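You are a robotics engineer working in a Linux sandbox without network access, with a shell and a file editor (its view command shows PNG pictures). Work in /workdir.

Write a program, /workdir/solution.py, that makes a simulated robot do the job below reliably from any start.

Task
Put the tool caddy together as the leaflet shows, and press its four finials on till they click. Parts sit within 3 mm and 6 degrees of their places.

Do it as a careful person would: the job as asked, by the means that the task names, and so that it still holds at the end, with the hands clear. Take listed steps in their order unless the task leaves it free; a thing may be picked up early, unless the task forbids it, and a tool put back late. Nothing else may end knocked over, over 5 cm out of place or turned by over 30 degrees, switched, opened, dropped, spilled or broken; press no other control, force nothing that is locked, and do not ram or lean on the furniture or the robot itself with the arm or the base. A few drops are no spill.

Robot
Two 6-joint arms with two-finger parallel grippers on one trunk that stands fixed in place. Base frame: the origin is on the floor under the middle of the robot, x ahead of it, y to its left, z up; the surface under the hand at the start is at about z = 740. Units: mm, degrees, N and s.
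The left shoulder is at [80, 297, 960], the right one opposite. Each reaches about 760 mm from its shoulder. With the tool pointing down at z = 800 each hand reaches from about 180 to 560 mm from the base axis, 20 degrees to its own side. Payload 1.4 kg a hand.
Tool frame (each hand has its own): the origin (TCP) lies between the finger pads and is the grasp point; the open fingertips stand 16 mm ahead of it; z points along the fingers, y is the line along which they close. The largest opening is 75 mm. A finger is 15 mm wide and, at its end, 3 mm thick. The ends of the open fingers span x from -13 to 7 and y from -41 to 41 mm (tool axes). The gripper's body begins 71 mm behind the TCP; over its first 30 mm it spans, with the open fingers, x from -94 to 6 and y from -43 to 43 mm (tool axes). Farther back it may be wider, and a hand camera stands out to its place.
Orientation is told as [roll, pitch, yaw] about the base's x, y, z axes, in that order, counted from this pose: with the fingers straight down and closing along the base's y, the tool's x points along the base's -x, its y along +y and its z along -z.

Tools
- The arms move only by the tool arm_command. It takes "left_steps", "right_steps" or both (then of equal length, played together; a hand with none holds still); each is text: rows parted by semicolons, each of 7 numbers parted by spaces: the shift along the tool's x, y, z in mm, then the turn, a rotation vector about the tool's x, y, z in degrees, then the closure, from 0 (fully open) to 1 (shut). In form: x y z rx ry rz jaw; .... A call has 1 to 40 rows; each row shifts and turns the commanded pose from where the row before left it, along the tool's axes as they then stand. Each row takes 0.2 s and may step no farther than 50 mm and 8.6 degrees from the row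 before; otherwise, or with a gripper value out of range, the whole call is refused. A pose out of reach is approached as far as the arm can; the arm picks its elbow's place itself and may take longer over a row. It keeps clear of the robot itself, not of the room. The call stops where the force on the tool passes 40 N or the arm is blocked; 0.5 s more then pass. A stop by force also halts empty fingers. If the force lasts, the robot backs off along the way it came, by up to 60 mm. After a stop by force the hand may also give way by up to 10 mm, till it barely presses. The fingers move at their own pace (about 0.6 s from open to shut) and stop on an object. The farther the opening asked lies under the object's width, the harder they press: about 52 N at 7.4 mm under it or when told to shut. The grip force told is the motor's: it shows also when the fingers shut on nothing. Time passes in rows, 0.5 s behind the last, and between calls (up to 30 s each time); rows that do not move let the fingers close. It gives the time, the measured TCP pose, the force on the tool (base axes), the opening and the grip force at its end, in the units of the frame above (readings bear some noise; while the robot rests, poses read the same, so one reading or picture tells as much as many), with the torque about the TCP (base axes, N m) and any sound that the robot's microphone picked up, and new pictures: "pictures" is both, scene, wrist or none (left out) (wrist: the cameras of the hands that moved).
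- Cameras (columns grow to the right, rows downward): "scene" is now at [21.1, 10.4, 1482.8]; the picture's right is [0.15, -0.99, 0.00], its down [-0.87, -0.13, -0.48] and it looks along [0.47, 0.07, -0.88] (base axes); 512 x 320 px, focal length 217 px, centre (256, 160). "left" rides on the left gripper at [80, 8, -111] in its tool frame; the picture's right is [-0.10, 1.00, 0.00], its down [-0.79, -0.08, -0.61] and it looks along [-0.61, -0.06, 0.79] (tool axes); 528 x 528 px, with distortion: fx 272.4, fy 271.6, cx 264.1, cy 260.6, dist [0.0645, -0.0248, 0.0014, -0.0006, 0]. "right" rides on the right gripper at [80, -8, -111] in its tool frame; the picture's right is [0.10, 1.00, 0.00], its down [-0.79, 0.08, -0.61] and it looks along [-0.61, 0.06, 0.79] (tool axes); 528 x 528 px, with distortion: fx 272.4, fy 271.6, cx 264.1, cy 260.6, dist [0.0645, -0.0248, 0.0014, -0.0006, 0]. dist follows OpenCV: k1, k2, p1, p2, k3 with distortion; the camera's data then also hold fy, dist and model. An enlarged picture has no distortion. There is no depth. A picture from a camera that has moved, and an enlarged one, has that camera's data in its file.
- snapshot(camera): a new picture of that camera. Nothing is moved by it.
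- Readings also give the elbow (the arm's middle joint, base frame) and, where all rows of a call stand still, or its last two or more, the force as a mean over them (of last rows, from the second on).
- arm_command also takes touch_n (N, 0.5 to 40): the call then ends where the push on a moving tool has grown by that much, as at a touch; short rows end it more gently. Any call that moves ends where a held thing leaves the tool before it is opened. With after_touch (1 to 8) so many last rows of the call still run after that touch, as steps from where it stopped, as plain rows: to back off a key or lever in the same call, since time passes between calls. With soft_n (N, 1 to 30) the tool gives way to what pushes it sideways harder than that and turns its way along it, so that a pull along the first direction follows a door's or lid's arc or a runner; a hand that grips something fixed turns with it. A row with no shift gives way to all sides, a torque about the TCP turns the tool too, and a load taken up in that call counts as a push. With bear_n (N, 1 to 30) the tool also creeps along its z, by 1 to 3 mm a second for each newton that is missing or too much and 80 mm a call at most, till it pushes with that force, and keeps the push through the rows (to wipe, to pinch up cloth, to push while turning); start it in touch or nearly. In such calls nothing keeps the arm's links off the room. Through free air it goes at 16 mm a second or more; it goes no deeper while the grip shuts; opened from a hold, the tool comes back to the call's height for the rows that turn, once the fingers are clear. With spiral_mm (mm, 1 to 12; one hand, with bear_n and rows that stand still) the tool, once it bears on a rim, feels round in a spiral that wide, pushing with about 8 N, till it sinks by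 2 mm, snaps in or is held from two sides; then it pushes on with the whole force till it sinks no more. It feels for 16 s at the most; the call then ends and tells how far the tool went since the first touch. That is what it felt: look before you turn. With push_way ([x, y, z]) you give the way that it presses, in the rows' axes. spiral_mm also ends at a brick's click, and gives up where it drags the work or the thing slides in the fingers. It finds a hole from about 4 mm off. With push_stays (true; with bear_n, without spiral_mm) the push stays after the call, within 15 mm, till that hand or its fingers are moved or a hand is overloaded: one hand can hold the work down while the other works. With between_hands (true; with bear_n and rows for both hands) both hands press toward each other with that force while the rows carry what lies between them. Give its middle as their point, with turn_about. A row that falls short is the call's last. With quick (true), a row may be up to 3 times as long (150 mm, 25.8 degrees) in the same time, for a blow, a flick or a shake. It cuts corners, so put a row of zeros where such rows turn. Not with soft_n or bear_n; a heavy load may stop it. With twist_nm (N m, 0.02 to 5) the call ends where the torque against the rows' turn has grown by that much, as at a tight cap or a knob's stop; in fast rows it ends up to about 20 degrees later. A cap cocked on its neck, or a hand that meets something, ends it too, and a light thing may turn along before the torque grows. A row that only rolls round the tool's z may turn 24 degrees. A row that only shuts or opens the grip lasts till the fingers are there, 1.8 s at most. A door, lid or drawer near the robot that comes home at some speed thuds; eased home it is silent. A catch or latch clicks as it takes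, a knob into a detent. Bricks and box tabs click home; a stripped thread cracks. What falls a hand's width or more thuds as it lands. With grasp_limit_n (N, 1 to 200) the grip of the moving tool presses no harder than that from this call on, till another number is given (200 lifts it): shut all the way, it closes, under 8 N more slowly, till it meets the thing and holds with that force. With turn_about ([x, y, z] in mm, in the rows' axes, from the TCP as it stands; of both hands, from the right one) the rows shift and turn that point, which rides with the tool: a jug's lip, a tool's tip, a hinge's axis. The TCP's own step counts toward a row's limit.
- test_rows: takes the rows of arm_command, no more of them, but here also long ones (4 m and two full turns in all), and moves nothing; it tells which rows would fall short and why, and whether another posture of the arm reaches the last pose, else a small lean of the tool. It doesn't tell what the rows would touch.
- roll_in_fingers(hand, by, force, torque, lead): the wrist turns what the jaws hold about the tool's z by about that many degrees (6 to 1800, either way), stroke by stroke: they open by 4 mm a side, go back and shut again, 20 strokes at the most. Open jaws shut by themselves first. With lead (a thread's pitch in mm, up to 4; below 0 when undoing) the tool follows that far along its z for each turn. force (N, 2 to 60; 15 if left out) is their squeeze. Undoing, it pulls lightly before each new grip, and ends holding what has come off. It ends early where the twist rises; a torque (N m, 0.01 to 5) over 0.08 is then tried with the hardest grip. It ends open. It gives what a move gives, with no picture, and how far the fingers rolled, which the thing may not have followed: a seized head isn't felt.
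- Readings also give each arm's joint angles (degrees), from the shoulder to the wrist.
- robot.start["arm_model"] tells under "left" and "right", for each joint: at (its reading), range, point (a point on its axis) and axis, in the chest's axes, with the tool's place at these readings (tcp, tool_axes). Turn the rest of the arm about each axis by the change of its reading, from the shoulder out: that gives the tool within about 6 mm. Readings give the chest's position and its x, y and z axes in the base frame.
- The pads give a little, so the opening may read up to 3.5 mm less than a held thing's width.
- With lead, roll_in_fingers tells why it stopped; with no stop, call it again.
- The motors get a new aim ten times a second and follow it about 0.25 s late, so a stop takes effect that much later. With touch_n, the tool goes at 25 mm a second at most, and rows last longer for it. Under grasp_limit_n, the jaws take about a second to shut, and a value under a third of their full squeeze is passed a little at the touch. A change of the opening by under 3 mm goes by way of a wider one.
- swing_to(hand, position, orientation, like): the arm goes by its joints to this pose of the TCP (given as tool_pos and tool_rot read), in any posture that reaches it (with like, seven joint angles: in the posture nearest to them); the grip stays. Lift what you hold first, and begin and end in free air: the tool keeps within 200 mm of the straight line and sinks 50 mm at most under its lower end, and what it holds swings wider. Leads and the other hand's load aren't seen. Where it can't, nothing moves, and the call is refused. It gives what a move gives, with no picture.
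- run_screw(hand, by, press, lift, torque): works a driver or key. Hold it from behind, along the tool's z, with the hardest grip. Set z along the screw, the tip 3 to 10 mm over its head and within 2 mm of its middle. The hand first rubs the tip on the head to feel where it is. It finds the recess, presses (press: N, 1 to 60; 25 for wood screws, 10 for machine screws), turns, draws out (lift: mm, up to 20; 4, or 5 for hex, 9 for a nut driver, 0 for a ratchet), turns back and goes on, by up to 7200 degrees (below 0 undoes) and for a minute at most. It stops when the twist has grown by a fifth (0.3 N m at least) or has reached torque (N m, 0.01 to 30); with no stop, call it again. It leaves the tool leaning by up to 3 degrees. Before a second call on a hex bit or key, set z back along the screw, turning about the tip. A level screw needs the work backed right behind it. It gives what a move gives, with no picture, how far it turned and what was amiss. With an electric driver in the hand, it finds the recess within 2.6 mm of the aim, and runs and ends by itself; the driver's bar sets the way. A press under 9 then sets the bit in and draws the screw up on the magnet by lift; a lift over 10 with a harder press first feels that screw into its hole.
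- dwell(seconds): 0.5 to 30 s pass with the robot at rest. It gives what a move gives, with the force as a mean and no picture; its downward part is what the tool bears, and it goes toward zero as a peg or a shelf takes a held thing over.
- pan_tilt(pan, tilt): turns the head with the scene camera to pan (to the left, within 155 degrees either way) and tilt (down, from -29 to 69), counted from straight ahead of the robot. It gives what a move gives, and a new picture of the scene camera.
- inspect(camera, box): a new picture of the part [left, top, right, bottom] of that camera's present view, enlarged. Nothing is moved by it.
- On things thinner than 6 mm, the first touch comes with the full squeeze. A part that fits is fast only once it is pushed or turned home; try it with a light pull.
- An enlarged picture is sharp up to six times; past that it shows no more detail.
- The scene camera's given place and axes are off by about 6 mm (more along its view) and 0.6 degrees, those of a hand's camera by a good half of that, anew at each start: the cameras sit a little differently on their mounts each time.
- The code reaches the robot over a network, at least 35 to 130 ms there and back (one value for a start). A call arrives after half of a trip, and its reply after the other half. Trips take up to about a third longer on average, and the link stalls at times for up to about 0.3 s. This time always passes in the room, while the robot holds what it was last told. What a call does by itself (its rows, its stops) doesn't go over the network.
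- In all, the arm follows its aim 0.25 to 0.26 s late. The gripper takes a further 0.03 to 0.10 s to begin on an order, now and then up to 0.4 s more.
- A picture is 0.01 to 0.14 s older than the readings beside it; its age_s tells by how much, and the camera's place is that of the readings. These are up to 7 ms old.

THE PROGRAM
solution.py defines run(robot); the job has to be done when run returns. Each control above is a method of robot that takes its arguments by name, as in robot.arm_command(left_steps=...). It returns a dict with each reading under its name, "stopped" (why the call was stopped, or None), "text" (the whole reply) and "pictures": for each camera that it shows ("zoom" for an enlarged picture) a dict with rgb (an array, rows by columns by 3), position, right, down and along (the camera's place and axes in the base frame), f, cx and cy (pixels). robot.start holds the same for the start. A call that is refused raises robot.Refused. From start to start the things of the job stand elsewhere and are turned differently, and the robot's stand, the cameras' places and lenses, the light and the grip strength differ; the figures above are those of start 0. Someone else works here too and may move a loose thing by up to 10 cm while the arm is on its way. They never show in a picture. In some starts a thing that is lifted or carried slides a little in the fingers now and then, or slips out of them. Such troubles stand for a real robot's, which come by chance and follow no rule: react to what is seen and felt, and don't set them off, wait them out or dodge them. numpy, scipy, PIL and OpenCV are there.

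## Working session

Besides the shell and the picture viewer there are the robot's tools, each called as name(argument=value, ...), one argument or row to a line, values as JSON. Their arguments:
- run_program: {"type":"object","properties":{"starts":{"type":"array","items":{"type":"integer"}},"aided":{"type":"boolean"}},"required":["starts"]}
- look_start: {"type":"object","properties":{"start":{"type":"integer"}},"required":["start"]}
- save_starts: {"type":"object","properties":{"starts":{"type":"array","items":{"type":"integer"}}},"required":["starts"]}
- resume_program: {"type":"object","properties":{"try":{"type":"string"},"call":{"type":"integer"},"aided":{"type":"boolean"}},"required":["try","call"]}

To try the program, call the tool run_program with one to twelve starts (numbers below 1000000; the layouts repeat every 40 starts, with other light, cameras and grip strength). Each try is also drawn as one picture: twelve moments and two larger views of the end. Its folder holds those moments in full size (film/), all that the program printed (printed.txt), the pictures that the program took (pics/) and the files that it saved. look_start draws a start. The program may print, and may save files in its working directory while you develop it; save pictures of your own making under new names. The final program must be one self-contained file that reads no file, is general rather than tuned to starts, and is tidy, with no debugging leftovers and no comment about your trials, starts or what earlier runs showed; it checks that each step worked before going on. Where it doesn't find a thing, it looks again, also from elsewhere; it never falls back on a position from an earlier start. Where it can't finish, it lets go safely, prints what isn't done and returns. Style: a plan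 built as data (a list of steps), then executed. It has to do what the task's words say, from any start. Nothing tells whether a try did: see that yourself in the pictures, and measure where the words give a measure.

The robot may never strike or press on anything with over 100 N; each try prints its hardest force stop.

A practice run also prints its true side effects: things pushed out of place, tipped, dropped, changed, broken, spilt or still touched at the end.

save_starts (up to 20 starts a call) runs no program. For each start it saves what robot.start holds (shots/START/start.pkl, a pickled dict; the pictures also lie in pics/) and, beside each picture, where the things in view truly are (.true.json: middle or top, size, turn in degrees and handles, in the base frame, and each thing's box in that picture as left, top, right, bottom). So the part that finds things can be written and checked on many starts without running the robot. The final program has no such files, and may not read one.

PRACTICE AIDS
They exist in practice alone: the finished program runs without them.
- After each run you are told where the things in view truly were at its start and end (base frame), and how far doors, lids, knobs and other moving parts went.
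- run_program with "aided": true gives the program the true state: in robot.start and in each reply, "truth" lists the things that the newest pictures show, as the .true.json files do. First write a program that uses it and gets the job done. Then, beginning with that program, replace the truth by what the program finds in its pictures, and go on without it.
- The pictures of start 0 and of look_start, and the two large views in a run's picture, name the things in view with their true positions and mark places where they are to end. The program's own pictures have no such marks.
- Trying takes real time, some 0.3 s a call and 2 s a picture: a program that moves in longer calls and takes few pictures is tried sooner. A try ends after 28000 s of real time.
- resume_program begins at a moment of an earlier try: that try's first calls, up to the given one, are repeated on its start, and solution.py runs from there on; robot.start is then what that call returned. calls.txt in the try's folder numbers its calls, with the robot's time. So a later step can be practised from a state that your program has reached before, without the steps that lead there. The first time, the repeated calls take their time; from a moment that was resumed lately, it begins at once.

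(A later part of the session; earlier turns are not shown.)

View /workdir/pics/m.png

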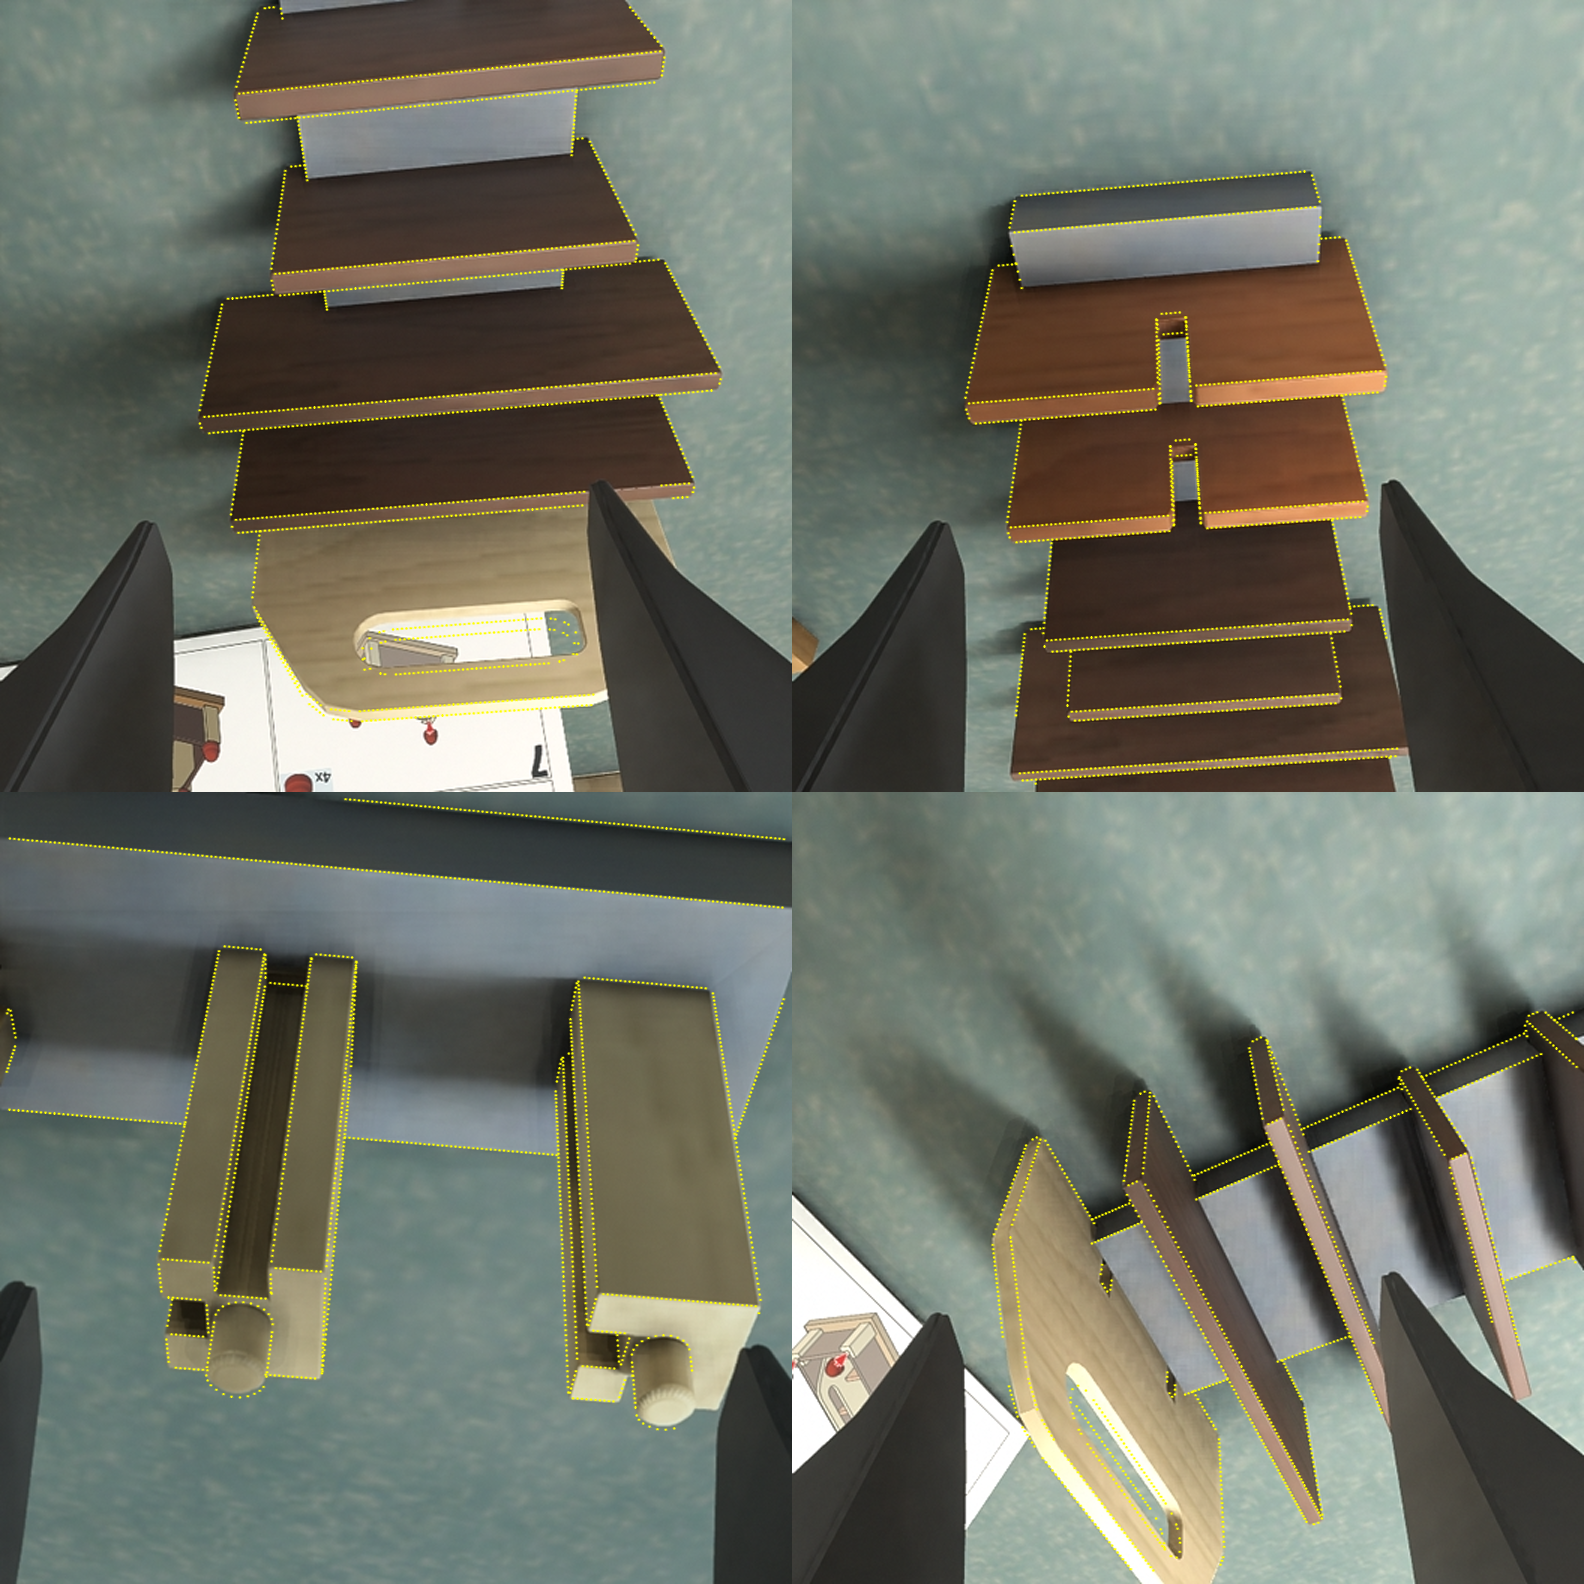

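```bash
cd /workdir; ls; ls src dev runs; wc -l src/*.py dev/*.py; cat src/a_math.py
```

```text
dev
lay.py
pics
runs
shots
solution.py
src
start0
dev:
armerr.pkl
e1.py
e2.py
e3.py
e4.py
e5.py
kin_probe.py
lib.py
mont.py
mount.pkl
parts.pkl
t.py
t2.py
t3.py
xlib.py

runs:
002_start1
003_start5
004_start5
005_start0
005_start18
005_start7
005_start9
006_start5
007_start0
007_start5
008_start0
008_start5
009_start0
010_start0

src:
a_math.py
b_shapes.py
c_vision.py
  107 src/a_math.py
  117 src/b_shapes.py
  240 src/c_vision.py
   19 dev/e1.py
   28 dev/e2.py
   14 dev/e3.py
   31 dev/e4.py
   41 dev/e5.py
   23 dev/kin_probe.py
   45 dev/lib.py
   10 dev/mont.py
   26 dev/t.py
   11 dev/t2.py
   29 dev/t3.py
   51 dev/xlib.py
  792 total
import itertools

import cv2
import numpy as np
from scipy.spatial import ConvexHull, cKDTree
from scipy.spatial.transform import Rotation

# ----------------------------------------------------------------------------
# Poses (4 x 4, mm and degrees) and the arm's kinematics
# ----------------------------------------------------------------------------

TABLE_Z = 740.0
DOWN = np.diag([-1.0, 1.0, -1.0])
SIDE = {"left": 1, "right": -1}
JOINT_LOW = np.array([-148.0, -88.0, 20.0, -88.0, 2.0, -118.0])
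JOINT_HIGH = np.array([173.0, 118.0, 175.0, 88.0, 178.0, 118.0])
UPPER_ARM, FOREARM, WRIST_LINK = 264.0, np.array([245.0, 0.0, 60.0]), 74.0
TCP_FROM_WRIST = np.array([44.0, 0.0, 166.3])
inv = np.linalg.inv
norm = np.linalg.norm


def turn(vector):
    return cv2.Rodrigues(np.radians(np.asarray(vector, float)))[0]


def turn_of(matrix):
    return Rotation.from_matrix(matrix[:3, :3]).as_rotvec(degrees=True)


def pose(place=(0, 0, 0), axes=np.eye(3)):
    result = np.eye(4)
    result[:3, :3], result[:3, 3] = axes, place
    return result


def shift(x=0.0, y=0.0, z=0.0):
    return pose((x, y, z))


def flat(x, y, z, yaw):
    return pose((x, y, z), turn((0, 0, yaw)))


def spin(x=0.0, y=0.0, z=0.0):
    return pose(axes=turn((x, y, z)))


def yaw_of(frame):
    return np.degrees(np.arctan2(frame[1, 0] - frame[0, 1], frame[0, 0] + frame[1, 1]))


def tilt_of(frame):
    return np.degrees(np.arccos(np.clip(frame[2, 2], -1, 1)))


def wrap(angle, period=360.0):
    return (angle + period / 2) % period - period / 2


def carry(frame, points):
    return np.asarray(points, float) @ frame[:3, :3].T + frame[:3, 3]


def blend(start, end, share):
    twist = turn_of(start[:3, :3].T @ end[:3, :3])
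    return pose(start[:3, 3] + share * (end[:3, 3] - start[:3, 3]), start[:3, :3] @ turn(share * twist))


def tool_pose(place, roll_pitch_yaw=(0, 0, 0)):
    return pose(place, Rotation.from_euler("xyz", roll_pitch_yaw, degrees=True).as_matrix() @ DOWN)


def joint_frames(arm, q):
    """The frames behind each of the six joints, and the tool's."""
    s = SIDE[arm]
    links = [pose((60, 300 * s, 960), turn((0, 0, -s * q[0]))), pose((20, 0, 0), turn((0, q[1], 0))),
             pose((0, 0, UPPER_ARM), turn((0, q[2] - 90, 0))), pose(FOREARM, turn((0, q[3] - 90, 0))),
             pose((0, 0, -WRIST_LINK), turn((s * (q[4] - 90), 0, 0))), spin(z=s * q[5]),
             pose(DOWN @ TCP_FROM_WRIST, DOWN)]
    return list(itertools.accumulate(links, np.matmul))


def forward(arm, q):
    return joint_frames(arm, q)[-1]


def inverse(arm, tool):
    """Joint angles for a tool pose, elbow up; out of reach, those of the stretched arm."""
    s = SIDE[arm]
    wrist = carry(tool, -TCP_FROM_WRIST) - (60, 300 * s, 960)
    azimuth = np.degrees(np.arctan2(wrist[1], wrist[0]))
    axes = turn((0, 0, -azimuth)) @ tool[:3, :3] @ DOWN
    pitch, roll, yaw = np.degrees([np.arctan2(axes[0, 2], axes[2, 2]), -np.arcsin(np.clip(axes[1, 2], -1, 1)),
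                                   np.arctan2(axes[1, 0], axes[1, 1])])
    out = np.hypot(*wrist[:2]) - 20 + WRIST_LINK * np.sin(np.radians(pitch))
    up = wrist[2] + WRIST_LINK * np.cos(np.radians(pitch))
    a, b, c = UPPER_ARM, norm(FOREARM), np.hypot(out, up)
    q2 = np.degrees(np.arctan2(out, up) - np.arccos(np.clip((a * a + c * c - b * b) / (2 * a * c), -1, 1)))
    q3 = np.degrees(np.arccos(np.clip((c * c - a * a - b * b) / (2 * a * b), -1, 1))
                    + np.arctan2(FOREARM[2], FOREARM[0]))
    return np.array([-s * azimuth, q2, q3, pitch + 180 - q2 - q3, 90 + s * roll, s * yaw])


def joint_room(q):
    """Degrees left to the nearest joint limit (the elbow's is where the arm is almost straight)."""
    return min((q - JOINT_LOW).min(), (JOINT_HIGH - q).min())
```

```bash
cd /workdir; cat src/b_shapes.py src/c_vision.py
```

```text
# ----------------------------------------------------------------------------
# The shapes of the parts
# ----------------------------------------------------------------------------

class Shape:
    """A rigid thing: convex blocks that hide what lies behind them, and edges to look for."""

    def __init__(self, blocks, edges=(), rounds=(), halo=0.0):
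        self.blocks = [np.array(block, float) for block in blocks]
        planes = [np.unique(ConvexHull(block).equations.round(6), axis=0) for block in self.blocks]
        most = max(map(len, planes))
        planes = np.array([p[np.arange(most) % len(p)] for p in planes])
        self.normals, self.offsets, self.halo = planes[..., :3], -planes[..., 3], halo
        self.edges = np.array(edges, float).reshape(-1, 2, 3)
        self.rounds = rounds
        self.corners = np.concatenate(self.blocks)

    def edges_from(self, eye):
        """The straight edges, and the outlines of the turned pieces (lists of radius, height) seen from the eye."""
        edges = [self.edges]
        for profile in self.rounds:
            points = turned(profile, 48)
            along = points.mean(0) - eye
            across = np.linalg.svd(along[None])[2][1:]
            outline = points[ConvexHull((points - eye) @ across.T / ((points - eye) @ along)[:, None]).vertices]
            kept = [outline[0]]
            for point in outline[1:]:
                if norm(point - kept[-1]) > profile[0][0] / 4:
                    kept.append(point)
            edges.append(loop(kept))
        return np.concatenate(edges)


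def box(x0, x1, y0, y1, z0, z1):
    return list(itertools.product((x0, x1), (y0, y1), (z0, z1)))


def rectangle(x0, x1, y0, y1):
    return [(x0, y0), (x1, y0), (x1, y1), (x0, y1)]


def loop(points):
    return list(zip(points, list(points[1:]) + list(points[:1])))


def upright(outline, z0, z1):
    """The edges of an outline in x and y, drawn up along z."""
    low, high = ([(x, y, z) for x, y in outline] for z in (z0, z1))
    return loop(low) + loop(high) + list(zip(low, high))


def turned(profile, sides):
    angles = np.arange(sides) * 2 * np.pi / sides
    return np.array([(r * np.cos(a), r * np.sin(a), z) for r, z in profile for a in angles])


def make_base():
    """Its origin is the middle of its top."""
    edges = upright(rectangle(-102, 102, -72, 72), -16, 0)
    for x, y in itertools.product((-POST_X, POST_X), (-POST_Y, POST_Y)):
        edges += loop([(a, b, 0) for a, b in rectangle(x - 7.5, x + 7.5, y - 7.5, y + 7.5)])
    for x in (-SLOT_X, SLOT_X):
        edges += loop([(a, b, 0) for a, b in rectangle(x - 3.75, x + 3.75, -50.75, 50.75)])
    return Shape([box(-102, 102, -72, 72, -16, 0)], edges)


def make_post(w=11, g=3.75, d=5, h=70, r=4, top=81, t=7, low=14):
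    """Its origin is the middle of its shoulder; the grooves face +x and +y."""
    outline = [(-w, -w), (w, -w), (w, -g), (d, -g), (d, g), (w, g), (w, w), (g, w), (g, d), (-g, d), (-g, w), (-w, w)]
    dowel = [(r, h), (r, top - 1), (r - 1, top)]
    blocks = [box(-w, d, -w, d, 0, h), box(-w, w, -w, -g, 0, h), box(-w, -g, -w, w, 0, h), box(g, w, g, w, 0, h),
              turned(dowel, 8)]
    return Shape(blocks, upright(outline, 0, h), [dowel])


def make_board(outlines, pieces):
    """A 6 mm board from outlines and convex pieces in x and z; its origin is the middle of its lower edge."""
    edges = []
    for outline in outlines:
        front, back = ([(x, y, z) for x, z in outline] for y in (-3, 3))
        steps = np.diff([outline[-1]] + outline + [outline[0]], axis=0)
        bends = wrap(np.diff(np.degrees(np.arctan2(steps[:, 1], steps[:, 0]))))
        edges += loop(front) + loop(back) + [(a, b) for a, b, bend in zip(front, back, bends) if abs(bend) > 60]
    return Shape([[(x, y, z) for x, z in piece for y in (-3, 3)] for piece in pieces], edges)


def mirrored(half):
    return half + [(-x, z) for x, z in half[::-1]]


def make_panel(half, height=70):
    return make_board([rectangle(-half, half, 0, height)], [rectangle(-half, half, 0, height)])


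def make_divider(half=49.5, height=62, n=3.75, floor=31):
    return make_board([mirrored([(half, 0), (half, height), (n, height), (n, floor)])],
                      [rectangle(-half, -n, 0, height), rectangle(n, half, 0, height), rectangle(-n, n, 0, floor)])


def make_handle(half=79, z1=70, x2=58, z2=112, x3=50, z3=120, x4=40, top=122, n=3.75, nz=27, hx=28, h0=88, h1=108):
    rim = [(half, 0), (half, z1), (x2, z2), (x3, z3), (x4, top)]
    foot = [(SLOT_X - n, 0), (SLOT_X - n, nz), (SLOT_X + n, nz), (SLOT_X + n, 0)]
    r, middle = (h1 - h0) / 2, (h1 + h0) / 2
    hole = [(hx + r * np.sin(a), middle - r * np.cos(a)) for a in np.linspace(0, np.pi, 7)]
    sides = [[(s * x, z) for x, z in rim[:4] + [(hx + r, z3), (hx + r, 0)]] for s in (1, -1)]
    return make_board([mirrored(foot + rim), mirrored(hole)],
                      sides + [rectangle(-hx - r, hx + r, nz, h0), rectangle(-x4, x4, h1, top),
                               rectangle(n - SLOT_X, SLOT_X - n, 0, nz)])


def make_rack(half_x, half_y):
    """Its origin is the middle of its top."""
    return Shape([box(-half_x, half_x, -half_y, half_y, -20, 0)],
                 upright(rectangle(-half_x, half_x, -half_y, half_y), -20, 0))


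POST_X, POST_Y, SLOT_X = 83.0, 53.0, 28.0
# ----------------------------------------------------------------------------
# Fitting the parts' edges to pictures
# ----------------------------------------------------------------------------

GAMMA = 1.9


class View:
    """One picture with its camera; `frame` is where the camera is believed to be."""

    def __init__(self, picture):
        self.rgb = picture["rgb"].astype(np.float32)
        self.f = np.array([picture["f"], picture.get("fy", picture["f"])])
        self.centre = np.array([picture["cx"], picture["cy"]]) - 0.5
        self.dist = picture.get("dist")
        axes = np.array([picture["right"], picture["down"], picture["along"]]).T
        self.frame = pose(picture["position"], Rotation.from_matrix(axes).as_matrix())
        self.size = np.array(self.rgb.shape[1::-1])
        self.level = self.rgb / max(np.percentile(self.rgb.mean(2), 70), 30.0)
        self.light = cv2.GaussianBlur(self.level ** GAMMA, (0, 0), 0.6)
        self._strength = {}

    def pixels(self, points):
        local = (points - self.frame[:3, 3]) @ self.frame[:3, :3]
        xy = local[..., :2] / np.maximum(local[..., 2:], 1e-3)
        if self.dist is not None:
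            k1, k2, p1, p2 = self.dist[:4]
            x, y = xy[..., 0], xy[..., 1]
            r2 = np.minimum(x * x + y * y, 2.5)
            grow = 1 + r2 * (k1 + k2 * r2)
            xy = np.stack([x * grow + 2 * p1 * x * y + p2 * (r2 + 2 * x * x),
                           y * grow + 2 * p2 * x * y + p1 * (r2 + 2 * y * y)], -1)
        return xy * self.f + self.centre

    def on_level(self, pixels, z):
        """Where the rays through these pixels meet the level plane at height z."""
        xy = (np.asarray(pixels, float).reshape(-1, 2) - self.centre) / self.f
        if self.dist is not None:
            xy = cv2.undistortPoints(xy[:, None], np.eye(3), np.asarray(self.dist, float))[:, 0]
        rays = np.c_[xy, np.ones(len(xy))] @ self.frame[:3, :3].T
        return self.frame[:3, 3] + rays * ((z - self.frame[2, 3]) / np.minimum(rays[:, 2:], -1e-6))

    def inside(self, pixels, margin=3):
        return ((pixels >= margin) & (pixels <= self.size - 1 - margin)).all(-1)

    def colours(self, pixels):
        grid = np.ascontiguousarray(pixels.reshape(len(pixels), -1, 2), np.float32)
        found = cv2.remap(self.light, grid, None, cv2.INTER_CUBIC,
                          borderMode=cv2.BORDER_REPLICATE)
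        return found.reshape(pixels.shape[:-1] + (-1,))

    def strength(self, spread):
        """For eight directions, how much of an edge there is within `spread` pixels."""
        if 0 not in self._strength:
            soft = cv2.GaussianBlur(np.sqrt(self.level) * 110, (0, 0), 0.9)
            gx, gy = (cv2.Sobel(soft, cv2.CV_32F, dx, 1 - dx, scale=0.125) for dx in (1, 0))
            xx, xy, yy = (gx * gx).sum(2), (gx * gy).sum(2), (gy * gy).sum(2)
            maps = [np.sqrt(np.maximum(xx * c * c + 2 * xy * c * s + yy * s * s, 0))
                    for c, s in ((np.cos(a), np.sin(a)) for a in np.arange(8) * np.pi / 8)]
            maps = [np.maximum(maps[k] - 1.5 * maps[(k + 4) % 8], 0) ** 2 for k in range(8)]
            self._strength[0] = [(m / (m + 12.0)).astype(np.float32) for m in maps]
        if spread not in self._strength:
            disc = cv2.getStructuringElement(cv2.MORPH_ELLIPSE, (2 * int(spread / 2 + 0.5) + 1,) * 2)
            maps = np.array([cv2.GaussianBlur(cv2.dilate(m, disc), (0, 0), spread / 2) for m in self._strength[0]])
            maps[:, [0, -1]] = maps[:, :, [0, -1]] = 0.15
            self._strength[spread] = maps
        return self._strength[spread]


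def hidden(eye, points, things, grow=-0.12):
    """Which points lie behind any of the things, each a (shape, pose), seen from the eye."""
    result = np.zeros(len(points), bool)
    for shape, frame in things:
        back = inv(frame)
        start, rays = carry(back, eye), (points - eye) @ frame[:3, :3]
        gap = shape.offsets + grow + shape.halo - shape.normals @ start
        rate = (rays @ shape.normals.reshape(-1, 3).T).reshape((len(points),) + gap.shape)
        share = gap / np.where(np.abs(rate) < 1e-9, 1e-9, rate)
        enter = np.where(rate < 0, share, 0.0).max(2)
        leave = np.where(rate >= 0, share, 1.0).min(2)
        result |= (enter < np.minimum(leave, 1.0)).any(1)
    return result


def edge_samples(view, things, others, spacing=3.0):
    """Points on the visible edges of the things, with the edges' directions and pixel normals."""
    eye = view.frame[:3, 3]
    points, ways = [], []
    for shape, frame in things:
        ends = carry(frame, shape.edges_from(carry(inv(frame), eye)))
        span = ends[:, 1] - ends[:, 0]
        length = np.minimum(norm(np.diff(view.pixels(ends), axis=1)[:, 0], axis=1), 1500)
        count = np.maximum(((length - 3) / spacing).astype(int), length > 2.5)
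        edge = np.repeat(np.arange(len(ends)), count)
        rank = np.arange(len(edge)) - np.repeat(np.cumsum(count) - count, count)
        share = 0.5 + (rank - (count[edge] - 1) / 2) * spacing / length[edge]
        points.append(ends[edge, 0] + span[edge] * share[:, None])
        ways.append(span[edge] / norm(span[edge], axis=1, keepdims=True))
    points, ways = np.concatenate(points), np.concatenate(ways)
    keep = view.inside(view.pixels(points), 4) & ((points - eye) @ view.frame[:3, 2] > 20)
    points, ways = points[keep], ways[keep]
    keep = ~hidden(eye, points, list(things) + list(others))
    points, ways = points[keep], ways[keep]
    along = view.pixels(points + 0.1 * ways) - view.pixels(points)
    along /= np.maximum(norm(along, axis=1, keepdims=True), 1e-9)
    return points, along[:, ::-1] * (1, -1)


def freedom(frame, shifts, turns):
    """Motions along and about a frame's axes, by one standard deviation each, as columns (shift, turn)."""
    columns = [np.r_[frame[:3, k] * shifts[k], 0, 0, 0] for k in range(3) if shifts[k]]
    for k in range(3):
        if turns[k]:
            axis = frame[:3, k] * np.radians(turns[k])
            columns.append(np.r_[np.cross(frame[:3, 3], axis), axis])
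    return np.array(columns).T


def motions(twists):
    """Rigid motions for rows of (shift, turn in radians) about the origin."""
    v, w = twists[:, :3], twists[:, 3:]
    angle = np.maximum(norm(w, axis=1, keepdims=True), 1e-9)
    result = np.tile(np.eye(4), (len(twists), 1, 1))
    result[:, :3, :3] = Rotation.from_rotvec(w).as_matrix()
    result[:, :3, 3] = (v + (1 - np.cos(angle)) / angle ** 2 * np.cross(w, v)
                        + (angle - np.sin(angle)) / angle ** 3 * np.cross(w, np.cross(w, v)))
    return result


def pixel_rates(view, points, normals, basis):
    """Pixels across each edge for one unit of each free motion."""
    step = 1e-3 * (basis[:3].T[:, None] + np.cross(basis[3:].T[:, None], points))
    return ((view.pixels(points + step) - view.pixels(points)) * normals).sum(-1).T * 1e3


def edge_offsets(view, points, normals, reach):
    """How far off each point the picture shows an edge (sub-pixel), and how clear that edge is."""
    across = np.arange(-reach - 1.5, reach + 1.51, 0.5)
    centres = view.pixels(points)[:, None] + normals[:, None] * across[:, None]
    along = (normals[:, ::-1] * (1, -1))[:, None]
    profile = sum(view.colours(centres + k * along) for k in (-1.0, 0.0, 1.0)) / 3
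    slope = norm(profile[:, 2:] - profile[:, :-2], axis=2)
    level = np.maximum(profile[:, 1:-1], 0.004) ** (1 / GAMMA)
    contrast = 110 * norm(level[:, 2:] - level[:, :-2], axis=2)
    across = across[2:-2]
    left, middle, right = slope[:, :-2], slope[:, 1:-1], slope[:, 2:]
    clear = contrast ** 2 / (contrast ** 2 + 6.0 ** 2)
    merit = ((middle >= left) & (middle > right)) * clear * contrast ** 0.25 / (1 + (across / (0.5 * reach)) ** 2)
    pick = np.arange(len(points)), merit.argmax(1)
    bend = np.minimum(left[pick] - 2 * middle[pick] + right[pick], -1e-6)
    offset = across[pick[1]] + np.clip(0.25 * (left[pick] - right[pick]) / bend, -0.25, 0.25)
    return offset, clear[pick] * (merit[pick] > 0)


class Fit:
    """The motion that brings the things onto the pictures, how well they match then, and how sure it is."""

    def __init__(self, motion, score, count, basis, spread):
        self.motion, self.score, self.count, self.basis, self.spread = motion, score, count, basis, spread

    def doubt(self, point):
        """Standard deviations of a point's place along x, y and z."""
        rates = self.basis[:3].T + np.cross(self.basis[3:].T, point)
        return np.sqrt(np.diag(rates.T @ self.spread @ rates))


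def refine(sights, things, basis, amounts, reaches=(4, 3, 2, 2)):
    """Robust least squares on the edges; sights are pairs of a view and what else may hide the things in it."""
    amounts = np.array(amounts, float)
    unit = np.eye(len(amounts))
    for reach in reaches:
        motion = motions((basis @ amounts)[None])[0]
        moved = [(shape, motion @ frame) for shape, frame in things]
        rates, offsets, weights = [], [], []
        for view, others in sights:
            points, normals = edge_samples(view, moved, others)
            if len(points):
                offset, clear = edge_offsets(view, points, normals, reach)
                rates.append(pixel_rates(view, points, normals, basis))
                offsets.append(offset)
                weights.append(clear)
        if sum(map(len, offsets)) < 8:
            return Fit(np.eye(4), 0.0, 0, basis, unit)
        rates, offsets, clear = np.concatenate(rates), np.concatenate(offsets), np.concatenate(weights)
        step = np.zeros(len(amounts))
        for width in np.geomspace(reach / 2, max(reach / 6, 0.4), 6):
            weight = 2.0 * clear / (1 + ((offsets - rates @ step) / width) ** 2) ** 2
            information = rates.T @ (rates * weight[:, None]) + unit
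            step = np.linalg.solve(information, rates.T @ (weight * offsets) - amounts)
        amounts = amounts + step
    score = float(np.mean(clear * np.exp(-0.5 * ((offsets - rates @ step) / 0.7) ** 2)))
    fit = Fit(motions((basis @ amounts)[None])[0], score, len(offsets), basis, inv(information))
    fit.amounts = amounts
    return fit


def fit_things(sights, things, basis, draws=3000, finalists=3):
    """Searches the free motions for the best match of the things' edges, coarse to fine."""
    random = np.random.default_rng(0)
    samples, rates = [], []
    for view, others in sights:
        points, normals = edge_samples(view, things, others)
        if len(points):
            keep = random.permutation(len(points))[:160 // len(sights)]
            points, normals = points[keep], normals[keep]
            bins = np.round(np.arctan2(normals[:, 1], normals[:, 0]) / (np.pi / 8)).astype(int) % 8
            samples.append((view, points, bins))
            rates.append(pixel_rates(view, points, normals, basis))
    size = basis.shape[1]
    if sum(map(len, rates)) < 8:
        return Fit(np.eye(4), 0.0, 0, basis, np.eye(size))
    rates = np.concatenate(rates)
    power, modes = np.linalg.eigh(rates.T @ rates / len(rates))
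    power = np.maximum(power, 1e-9)

    def merit(amounts, spread):
        moves, total = motions(amounts @ basis.T), 0.0
        for view, points, bins in samples:
            at = view.pixels(points @ moves[:, :3, :3].transpose(0, 2, 1) + moves[:, None, :3, 3])
            at = np.clip(np.round(at), 0, view.size - 1).astype(int)
            total = total + view.strength(spread)[bins, at[..., 1], at[..., 0]].sum(1)
        return total / len(rates) - 0.003 * (amounts ** 2).sum(1)

    def best_apart(amounts, spread, count):
        amounts = amounts[np.argsort(-merit(amounts, spread))[:count * 25]]
        seen, chosen = amounts @ modes * np.sqrt(power), [0]
        for k in range(1, len(amounts)):
            if len(chosen) < count and norm(seen[chosen] - seen[k], axis=1).min() > spread:
                chosen.append(k)
        return amounts[chosen]

    spreads = [s for s in (12, 6, 3) if s < np.sqrt(power.max()) * 0.9] + [1.5]
    pool = np.vstack([np.zeros(size), random.normal(size=(draws, size)) * 1.2])
    for spread in spreads:
        for count, scale in ((30, 0.7), (10, 0.4)):
            pool = best_apart(pool, spread, count)
            jitter = random.normal(size=(count * 40, size)) / np.sqrt(2 + power / (scale * spread) ** 2) @ modes.T
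            pool = np.vstack([pool, pool[np.arange(len(jitter)) % len(pool)] + jitter])
    fits = [refine(sights, things, basis, start) for start in best_apart(pool, 1.5, finalists)]
    return max(fits, key=lambda fit: fit.count and fit.score - 0.003 * (fit.amounts ** 2).sum())
```

```bash
cd /workdir; cat dev/lib.py dev/xlib.py dev/t.py; cat lay.py; python lay.py | head -80
```

```text
import glob,pickle,time,json,sys
for _f in sorted(glob.glob('/workdir/src/[a-y]_*.py')): exec(compile(open(_f).read(),_f,'exec'))
np.set_printoptions(precision=2,suppress=True,linewidth=170)
def overlay(view,things,others=(),scale=2,col=(255,255,0),img=None,crop=None):
    if img is None: img=cv2.resize(np.clip(view.rgb,0,255).astype(np.uint8),None,fx=scale,fy=scale,interpolation=cv2.INTER_CUBIC)
    p,n=edge_samples(view,things,others)
    for u in view.pixels(p): cv2.circle(img,tuple(int(round(((a+.5)*scale-.5)*16)) for a in u),10,col,-1,cv2.LINE_AA,4)
    return img
def save(imgs,cols=3,path='/workdir/pics/m.png',scale=1):
    imgs=[cv2.resize(i,None,fx=scale,fy=scale,interpolation=cv2.INTER_AREA) if scale!=1 else i for i in imgs]
    h=max(i.shape[0] for i in imgs);w=max(i.shape[1] for i in imgs);cols=min(cols,len(imgs))
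    W=np.zeros((h*((len(imgs)+cols-1)//cols),w*cols,3),np.uint8)
    for k,i in enumerate(imgs): W[k//cols*h:k//cols*h+i.shape[0],k%cols*w:k%cols*w+i.shape[1]]=i
    cv2.imwrite(path,W[...,::-1])
def loadpic(path):
    p=json.load(open(path[:-4]+'.json'));p['rgb']=cv2.imread(path)[...,::-1].copy();return p
def truepose(t,z): return flat(t['centre'][0],t['centre'][1],z,t['yaw'])
def fit_params(make,p0,data,iters=6,reaches=(4,3,3,2,2,2),verbose=True):
    """data: list of [views(list of (view,others)), pose, basis]; joint fit of shape parameters and poses"""
    names=list(p0);p=np.array([p0[k] for k in names],float)
    am=[np.zeros(d[2].shape[1]) for d in data]
    for reach in reaches:
        sh=make(**dict(zip(names,p)))
        dE=[(make(**dict(zip(names,p+np.eye(len(p))[k]*.01))).edges-sh.edges)/.01 for k in range(len(p))]
        H=np.eye(len(p))*.3;g=np.zeros(len(p));sc=[];res=[]
        for i,(sights,T,basis) in enumerate(data):
            f=refine(sights,[(sh,T)],basis,am[i],(reach,reach))
            if not f.count: continue
            am[i]=f.amounts;P=f.motion@T;sc.append(f.score)
            A=[];Bm=[];o=[];w=[]
            for v,others in sights:
                pts,n=edge_samples(v,[(sh,P)],others)
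                if not len(pts): continue
                loc=carry(inv(P),pts);a=sh.edges[:,0];d=sh.edges[:,1]-a
                s=np.clip(((loc[:,None]-a)*d).sum(2)/(d*d).sum(1),0,1);dist=norm(a+s[...,None]*d-loc[:,None],axis=2);e=dist.argmin(1);s=s[np.arange(len(e)),e][:,None]
                ok=dist.min(1)<1e-3
                off,cl=edge_offsets(v,pts,n,reach)
                A.append(np.array([((v.pixels(pts+.01*((D[e,0]*(1-s)+D[e,1]*s)@P[:3,:3].T))-v.pixels(pts))*n).sum(1)*100*ok for D in dE]).T)
                Bm.append(pixel_rates(v,pts,n,basis));o.append(off);w.append(cl/(1+(off/(reach/3))**2)**2)
            A,Bm,o,w=map(np.concatenate,(A,Bm,o,w))
            HB=Bm.T@(Bm*w[:,None])+np.eye(Bm.shape[1]);HAB=A.T@(Bm*w[:,None])
            H+=A.T@(A*w[:,None])-HAB@np.linalg.solve(HB,HAB.T);g+=A.T@(w*o)-HAB@np.linalg.solve(HB,Bm.T@(w*o)-am[i]*.5);res.append(o[w>.3])
        p=p+np.linalg.solve(H,g)
    if verbose: print({k:round(float(v),2) for k,v in zip(names,p)},'sd',np.sqrt(np.diag(inv(H)))*.5,'score',np.round(np.mean(sc),3),'rms',np.concatenate(res).std().round(3))
    return dict(zip(names,p)),[motions((d[2]@a)[None])[0]@d[1] for d,a in zip(data,am)]
import numpy as np, cv2, pickle, time
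from scipy.spatial.transform import Rotation as Rot
np.set_printoptions(precision=2,suppress=True,linewidth=170)
DOWN=np.diag([-1.,1.,-1.])
def pose(p=(0,0,0),R=np.eye(3)):
    T=np.eye(4);T[:3,:3]=R;T[:3,3]=p;return T
def rv(v): return Rot.from_rotvec(np.asarray(v,float),degrees=True).as_matrix()
def vr(R): return Rot.from_matrix(R).as_rotvec(degrees=True)
def tool(p,rpy=(0,0,0)): return pose(p,Rot.from_euler('xyz',rpy,degrees=True).as_matrix()@DOWN)
inv=np.linalg.inv
class Hand:
    def __init__(s,robot,name):
        s.r=robot;s.n=name;s.last=robot.start;s.cmd=s.read();s.jaw=1-robot.start[name+'_opening']/75
        s.jaw=min(max(s.jaw,0),1)
    def read(s): return tool(s.last[s.n+'_tool_pos'],s.last[s.n+'_tool_rot'])
    def rows(s,rows,**k):
        txt=';'.join(' '.join(f'{v:.4f}' for v in r) for r in rows)
        for r in rows: s.cmd=s.cmd@pose(r[:3],rv(r[3:6]))
        s.last=s.r.arm_command(**{s.n+'_steps':txt},**k);return s.last
    def go(s,T,jaw=None,step=35,hold=0,**k):
        if jaw is not None: s.jaw=jaw
        A=s.cmd;d=T[:3,3]-A[:3,3];w=vr(A[:3,:3].T@T[:3,:3])
        n=int(max(1,np.ceil(np.linalg.norm(d)/step),np.ceil(np.linalg.norm(w)/8)))
        rows=[];P=A
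        for i in range(1,n+1):
            Q=pose(A[:3,3]+d*i/n,A[:3,:3]@rv(w*i/n));D=inv(P)@Q
            rows.append([*D[:3,3],*vr(D[:3,:3]),s.jaw]);P=Q
        rows+=[[0]*6+[s.jaw]]*hold
        return s.rows(rows,**k)
    def show(s,tag=''):
        M=s.read();L=s.last
        print(f"{tag} t={L['t']} pos",M[:3,3],'off',M[:3,3]-s.cmd[:3,3],'rot off',vr(M[:3,:3]@s.cmd[:3,:3].T),'F',np.array(L[s.n+'_ft_force']),'open',L[s.n+'_opening'],L['stopped'] or '')
SIDE={'left':1,'right':-1}
def fk(h,q):
    s=SIDE[h];a1,a2,a3,a4,a5,a6=q
    T=pose([60,300*s,960],rv([0,0,-s*a1]))@pose([20,0,0],rv([0,a2,0]))@pose([0,0,264],rv([0,a3-90,0]))
    T=T@pose([245,0,60],rv([0,a4-90,0]))@pose([0,0,-74],rv([s*(a5-90),0,0]))@pose([0,0,0],rv([0,0,s*a6]))
    return T@pose([-44,0,-166.3],DOWN)
LO=np.array([-148,-88,2,-88,2,-118.]);HI=np.array([173,118,175,88,178,118.])
def ik(h,T):
    s=SIDE[h];w=T[:3,3]+T[:3,:3]@[-44,0,-166.3]-[60,300*s,960]
    az=np.degrees(np.arctan2(w[1],w[0]));R=rv([0,0,-az])@T[:3,:3]@DOWN
    pitch,roll,yaw=Rot.from_matrix(R).as_euler('YXZ',degrees=True)
    r=np.hypot(w[0],w[1])-20+74*np.sin(np.radians(pitch));z=w[2]+74*np.cos(np.radians(pitch))
    f=np.hypot(245,60);d=np.hypot(r,z)
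    if d>264+f: return None
    a2=np.degrees(np.arctan2(r,z)-np.arccos((264**2+d*d-f*f)/(2*264*d)))
    a3=180-np.degrees(np.arccos((264**2+f*f-d*d)/(2*264*f)))+np.degrees(np.arctan2(60,245))
    return np.array([-s*az,a2,a3,pitch+180-a2-a3,90+s*roll,s*yaw])
def feasible(h,T,m=3):
    q=ik(h,T);return q is not None and (q>LO+m).all() and (q<HI-m).all() and q[2]>28
from lib import *
def fingers(w):
    B=[]
    for s in (1,-1):
        f=lambda L:[(x,s*(w/2+t),z) for x,t,z in L]
        B+=[f([(x,t,16) for x in (5,-6) for t in (0,3)]+[(x,t,-13) for x in (6,-33) for t in (0,8)]),f([(x,t,-13) for x in (6,-33) for t in (0,8)]+[(x,t,-56) for x in (6,-80) for t in (2,36)])]
    return Shape(B+[box(-94,10,-75,75,-125,-56)],halo=3)
FG=fingers(75)
D={'rack':[],'post':[]};ims=[]
for s in (0,5):
    for tag,h,cmd,last,pic in pickle.load(open(f'../runs/008_start{s}/e4.pkl','rb')):
        if tag not in D: continue
        v=View(pic);T=tool_pose(last[h+'_tool_pos'],last[h+'_tool_rot']);W=T@shift(-44,0,-200);oth=[(FG,T)]
        if tag=='rack':
            R={0:flat(409,354,760,-101),5:flat(399,409,760,-96)}[s]
            th=[(make_rack(40,145),R)]+[(sh,R@shift(0,-126+42*i,-14)) for i,sh in enumerate([make_divider()]*2+[make_panel(47.5)]*2+[make_panel(77.5)]*2+[make_handle()])]
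        else:
            R={0:flat(430.5,-193.7,760,-102),5:flat(397.5,-171.5,760,-77)}[s]
            th=[(make_rack(110,26),R)]+[(make_post(),R@flat(-87+58*i,0,0,a)) for i,a in enumerate((0,-90,90,0))]
        bs=freedom(W,(6,6,6),(3,3,3))
        if 'dist' in pic: f=fit_things([(v,oth)],th,bs);M=f.motion
        else: f=fit_things([(v,oth)],[(a,M@b) for a,b in th],bs/8);M=f.motion@M
        v._strength={};print(tag,round(f.score,2),end=' ')
        th=[(a,M@b) for a,b in th];D[tag].append((v,oth,th))
pickle.dump([(t,[(v.__dict__,oth[0][1],[b for a,b in th]) for v,oth,th in D[t]]) for t in D],open('parts.pkl','wb'))
save([overlay(v,th,oth,1.5) for v,oth,th in (D['rack'][-5],D['rack'][-7],D['post'][-3],D['rack'][-3])],2)
import json,glob,sys
for s in range(int(sys.argv[1]),int(sys.argv[2])):
    th={}
    for c in ['scene','left','right']:
        for t in json.load(open(f'shots/{s}/pics/000_{c}.true.json'))['things']:
            th[(t['name'],tuple(t['centre']))]=t
    print('---',s)
    names={}
    for (n,c),t in th.items(): names.setdefault(n,[]).append(t)
    for n,ts in names.items():
        print('  ',n,ts[0]['size'],' '.join(f"({t['centre'][0]:.0f},{t['centre'][1]:.0f},{t['centre'][2]:.0f}|{t['yaw']:.0f})" for t in ts))Traceback (most recent call last):
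  File "/workdir/lay.py", line 2, in <module>
    for s in range(int(sys.argv[1]),int(sys.argv[2])):
                       ~~~~~~~~^^^
IndexError: list index out of range
```

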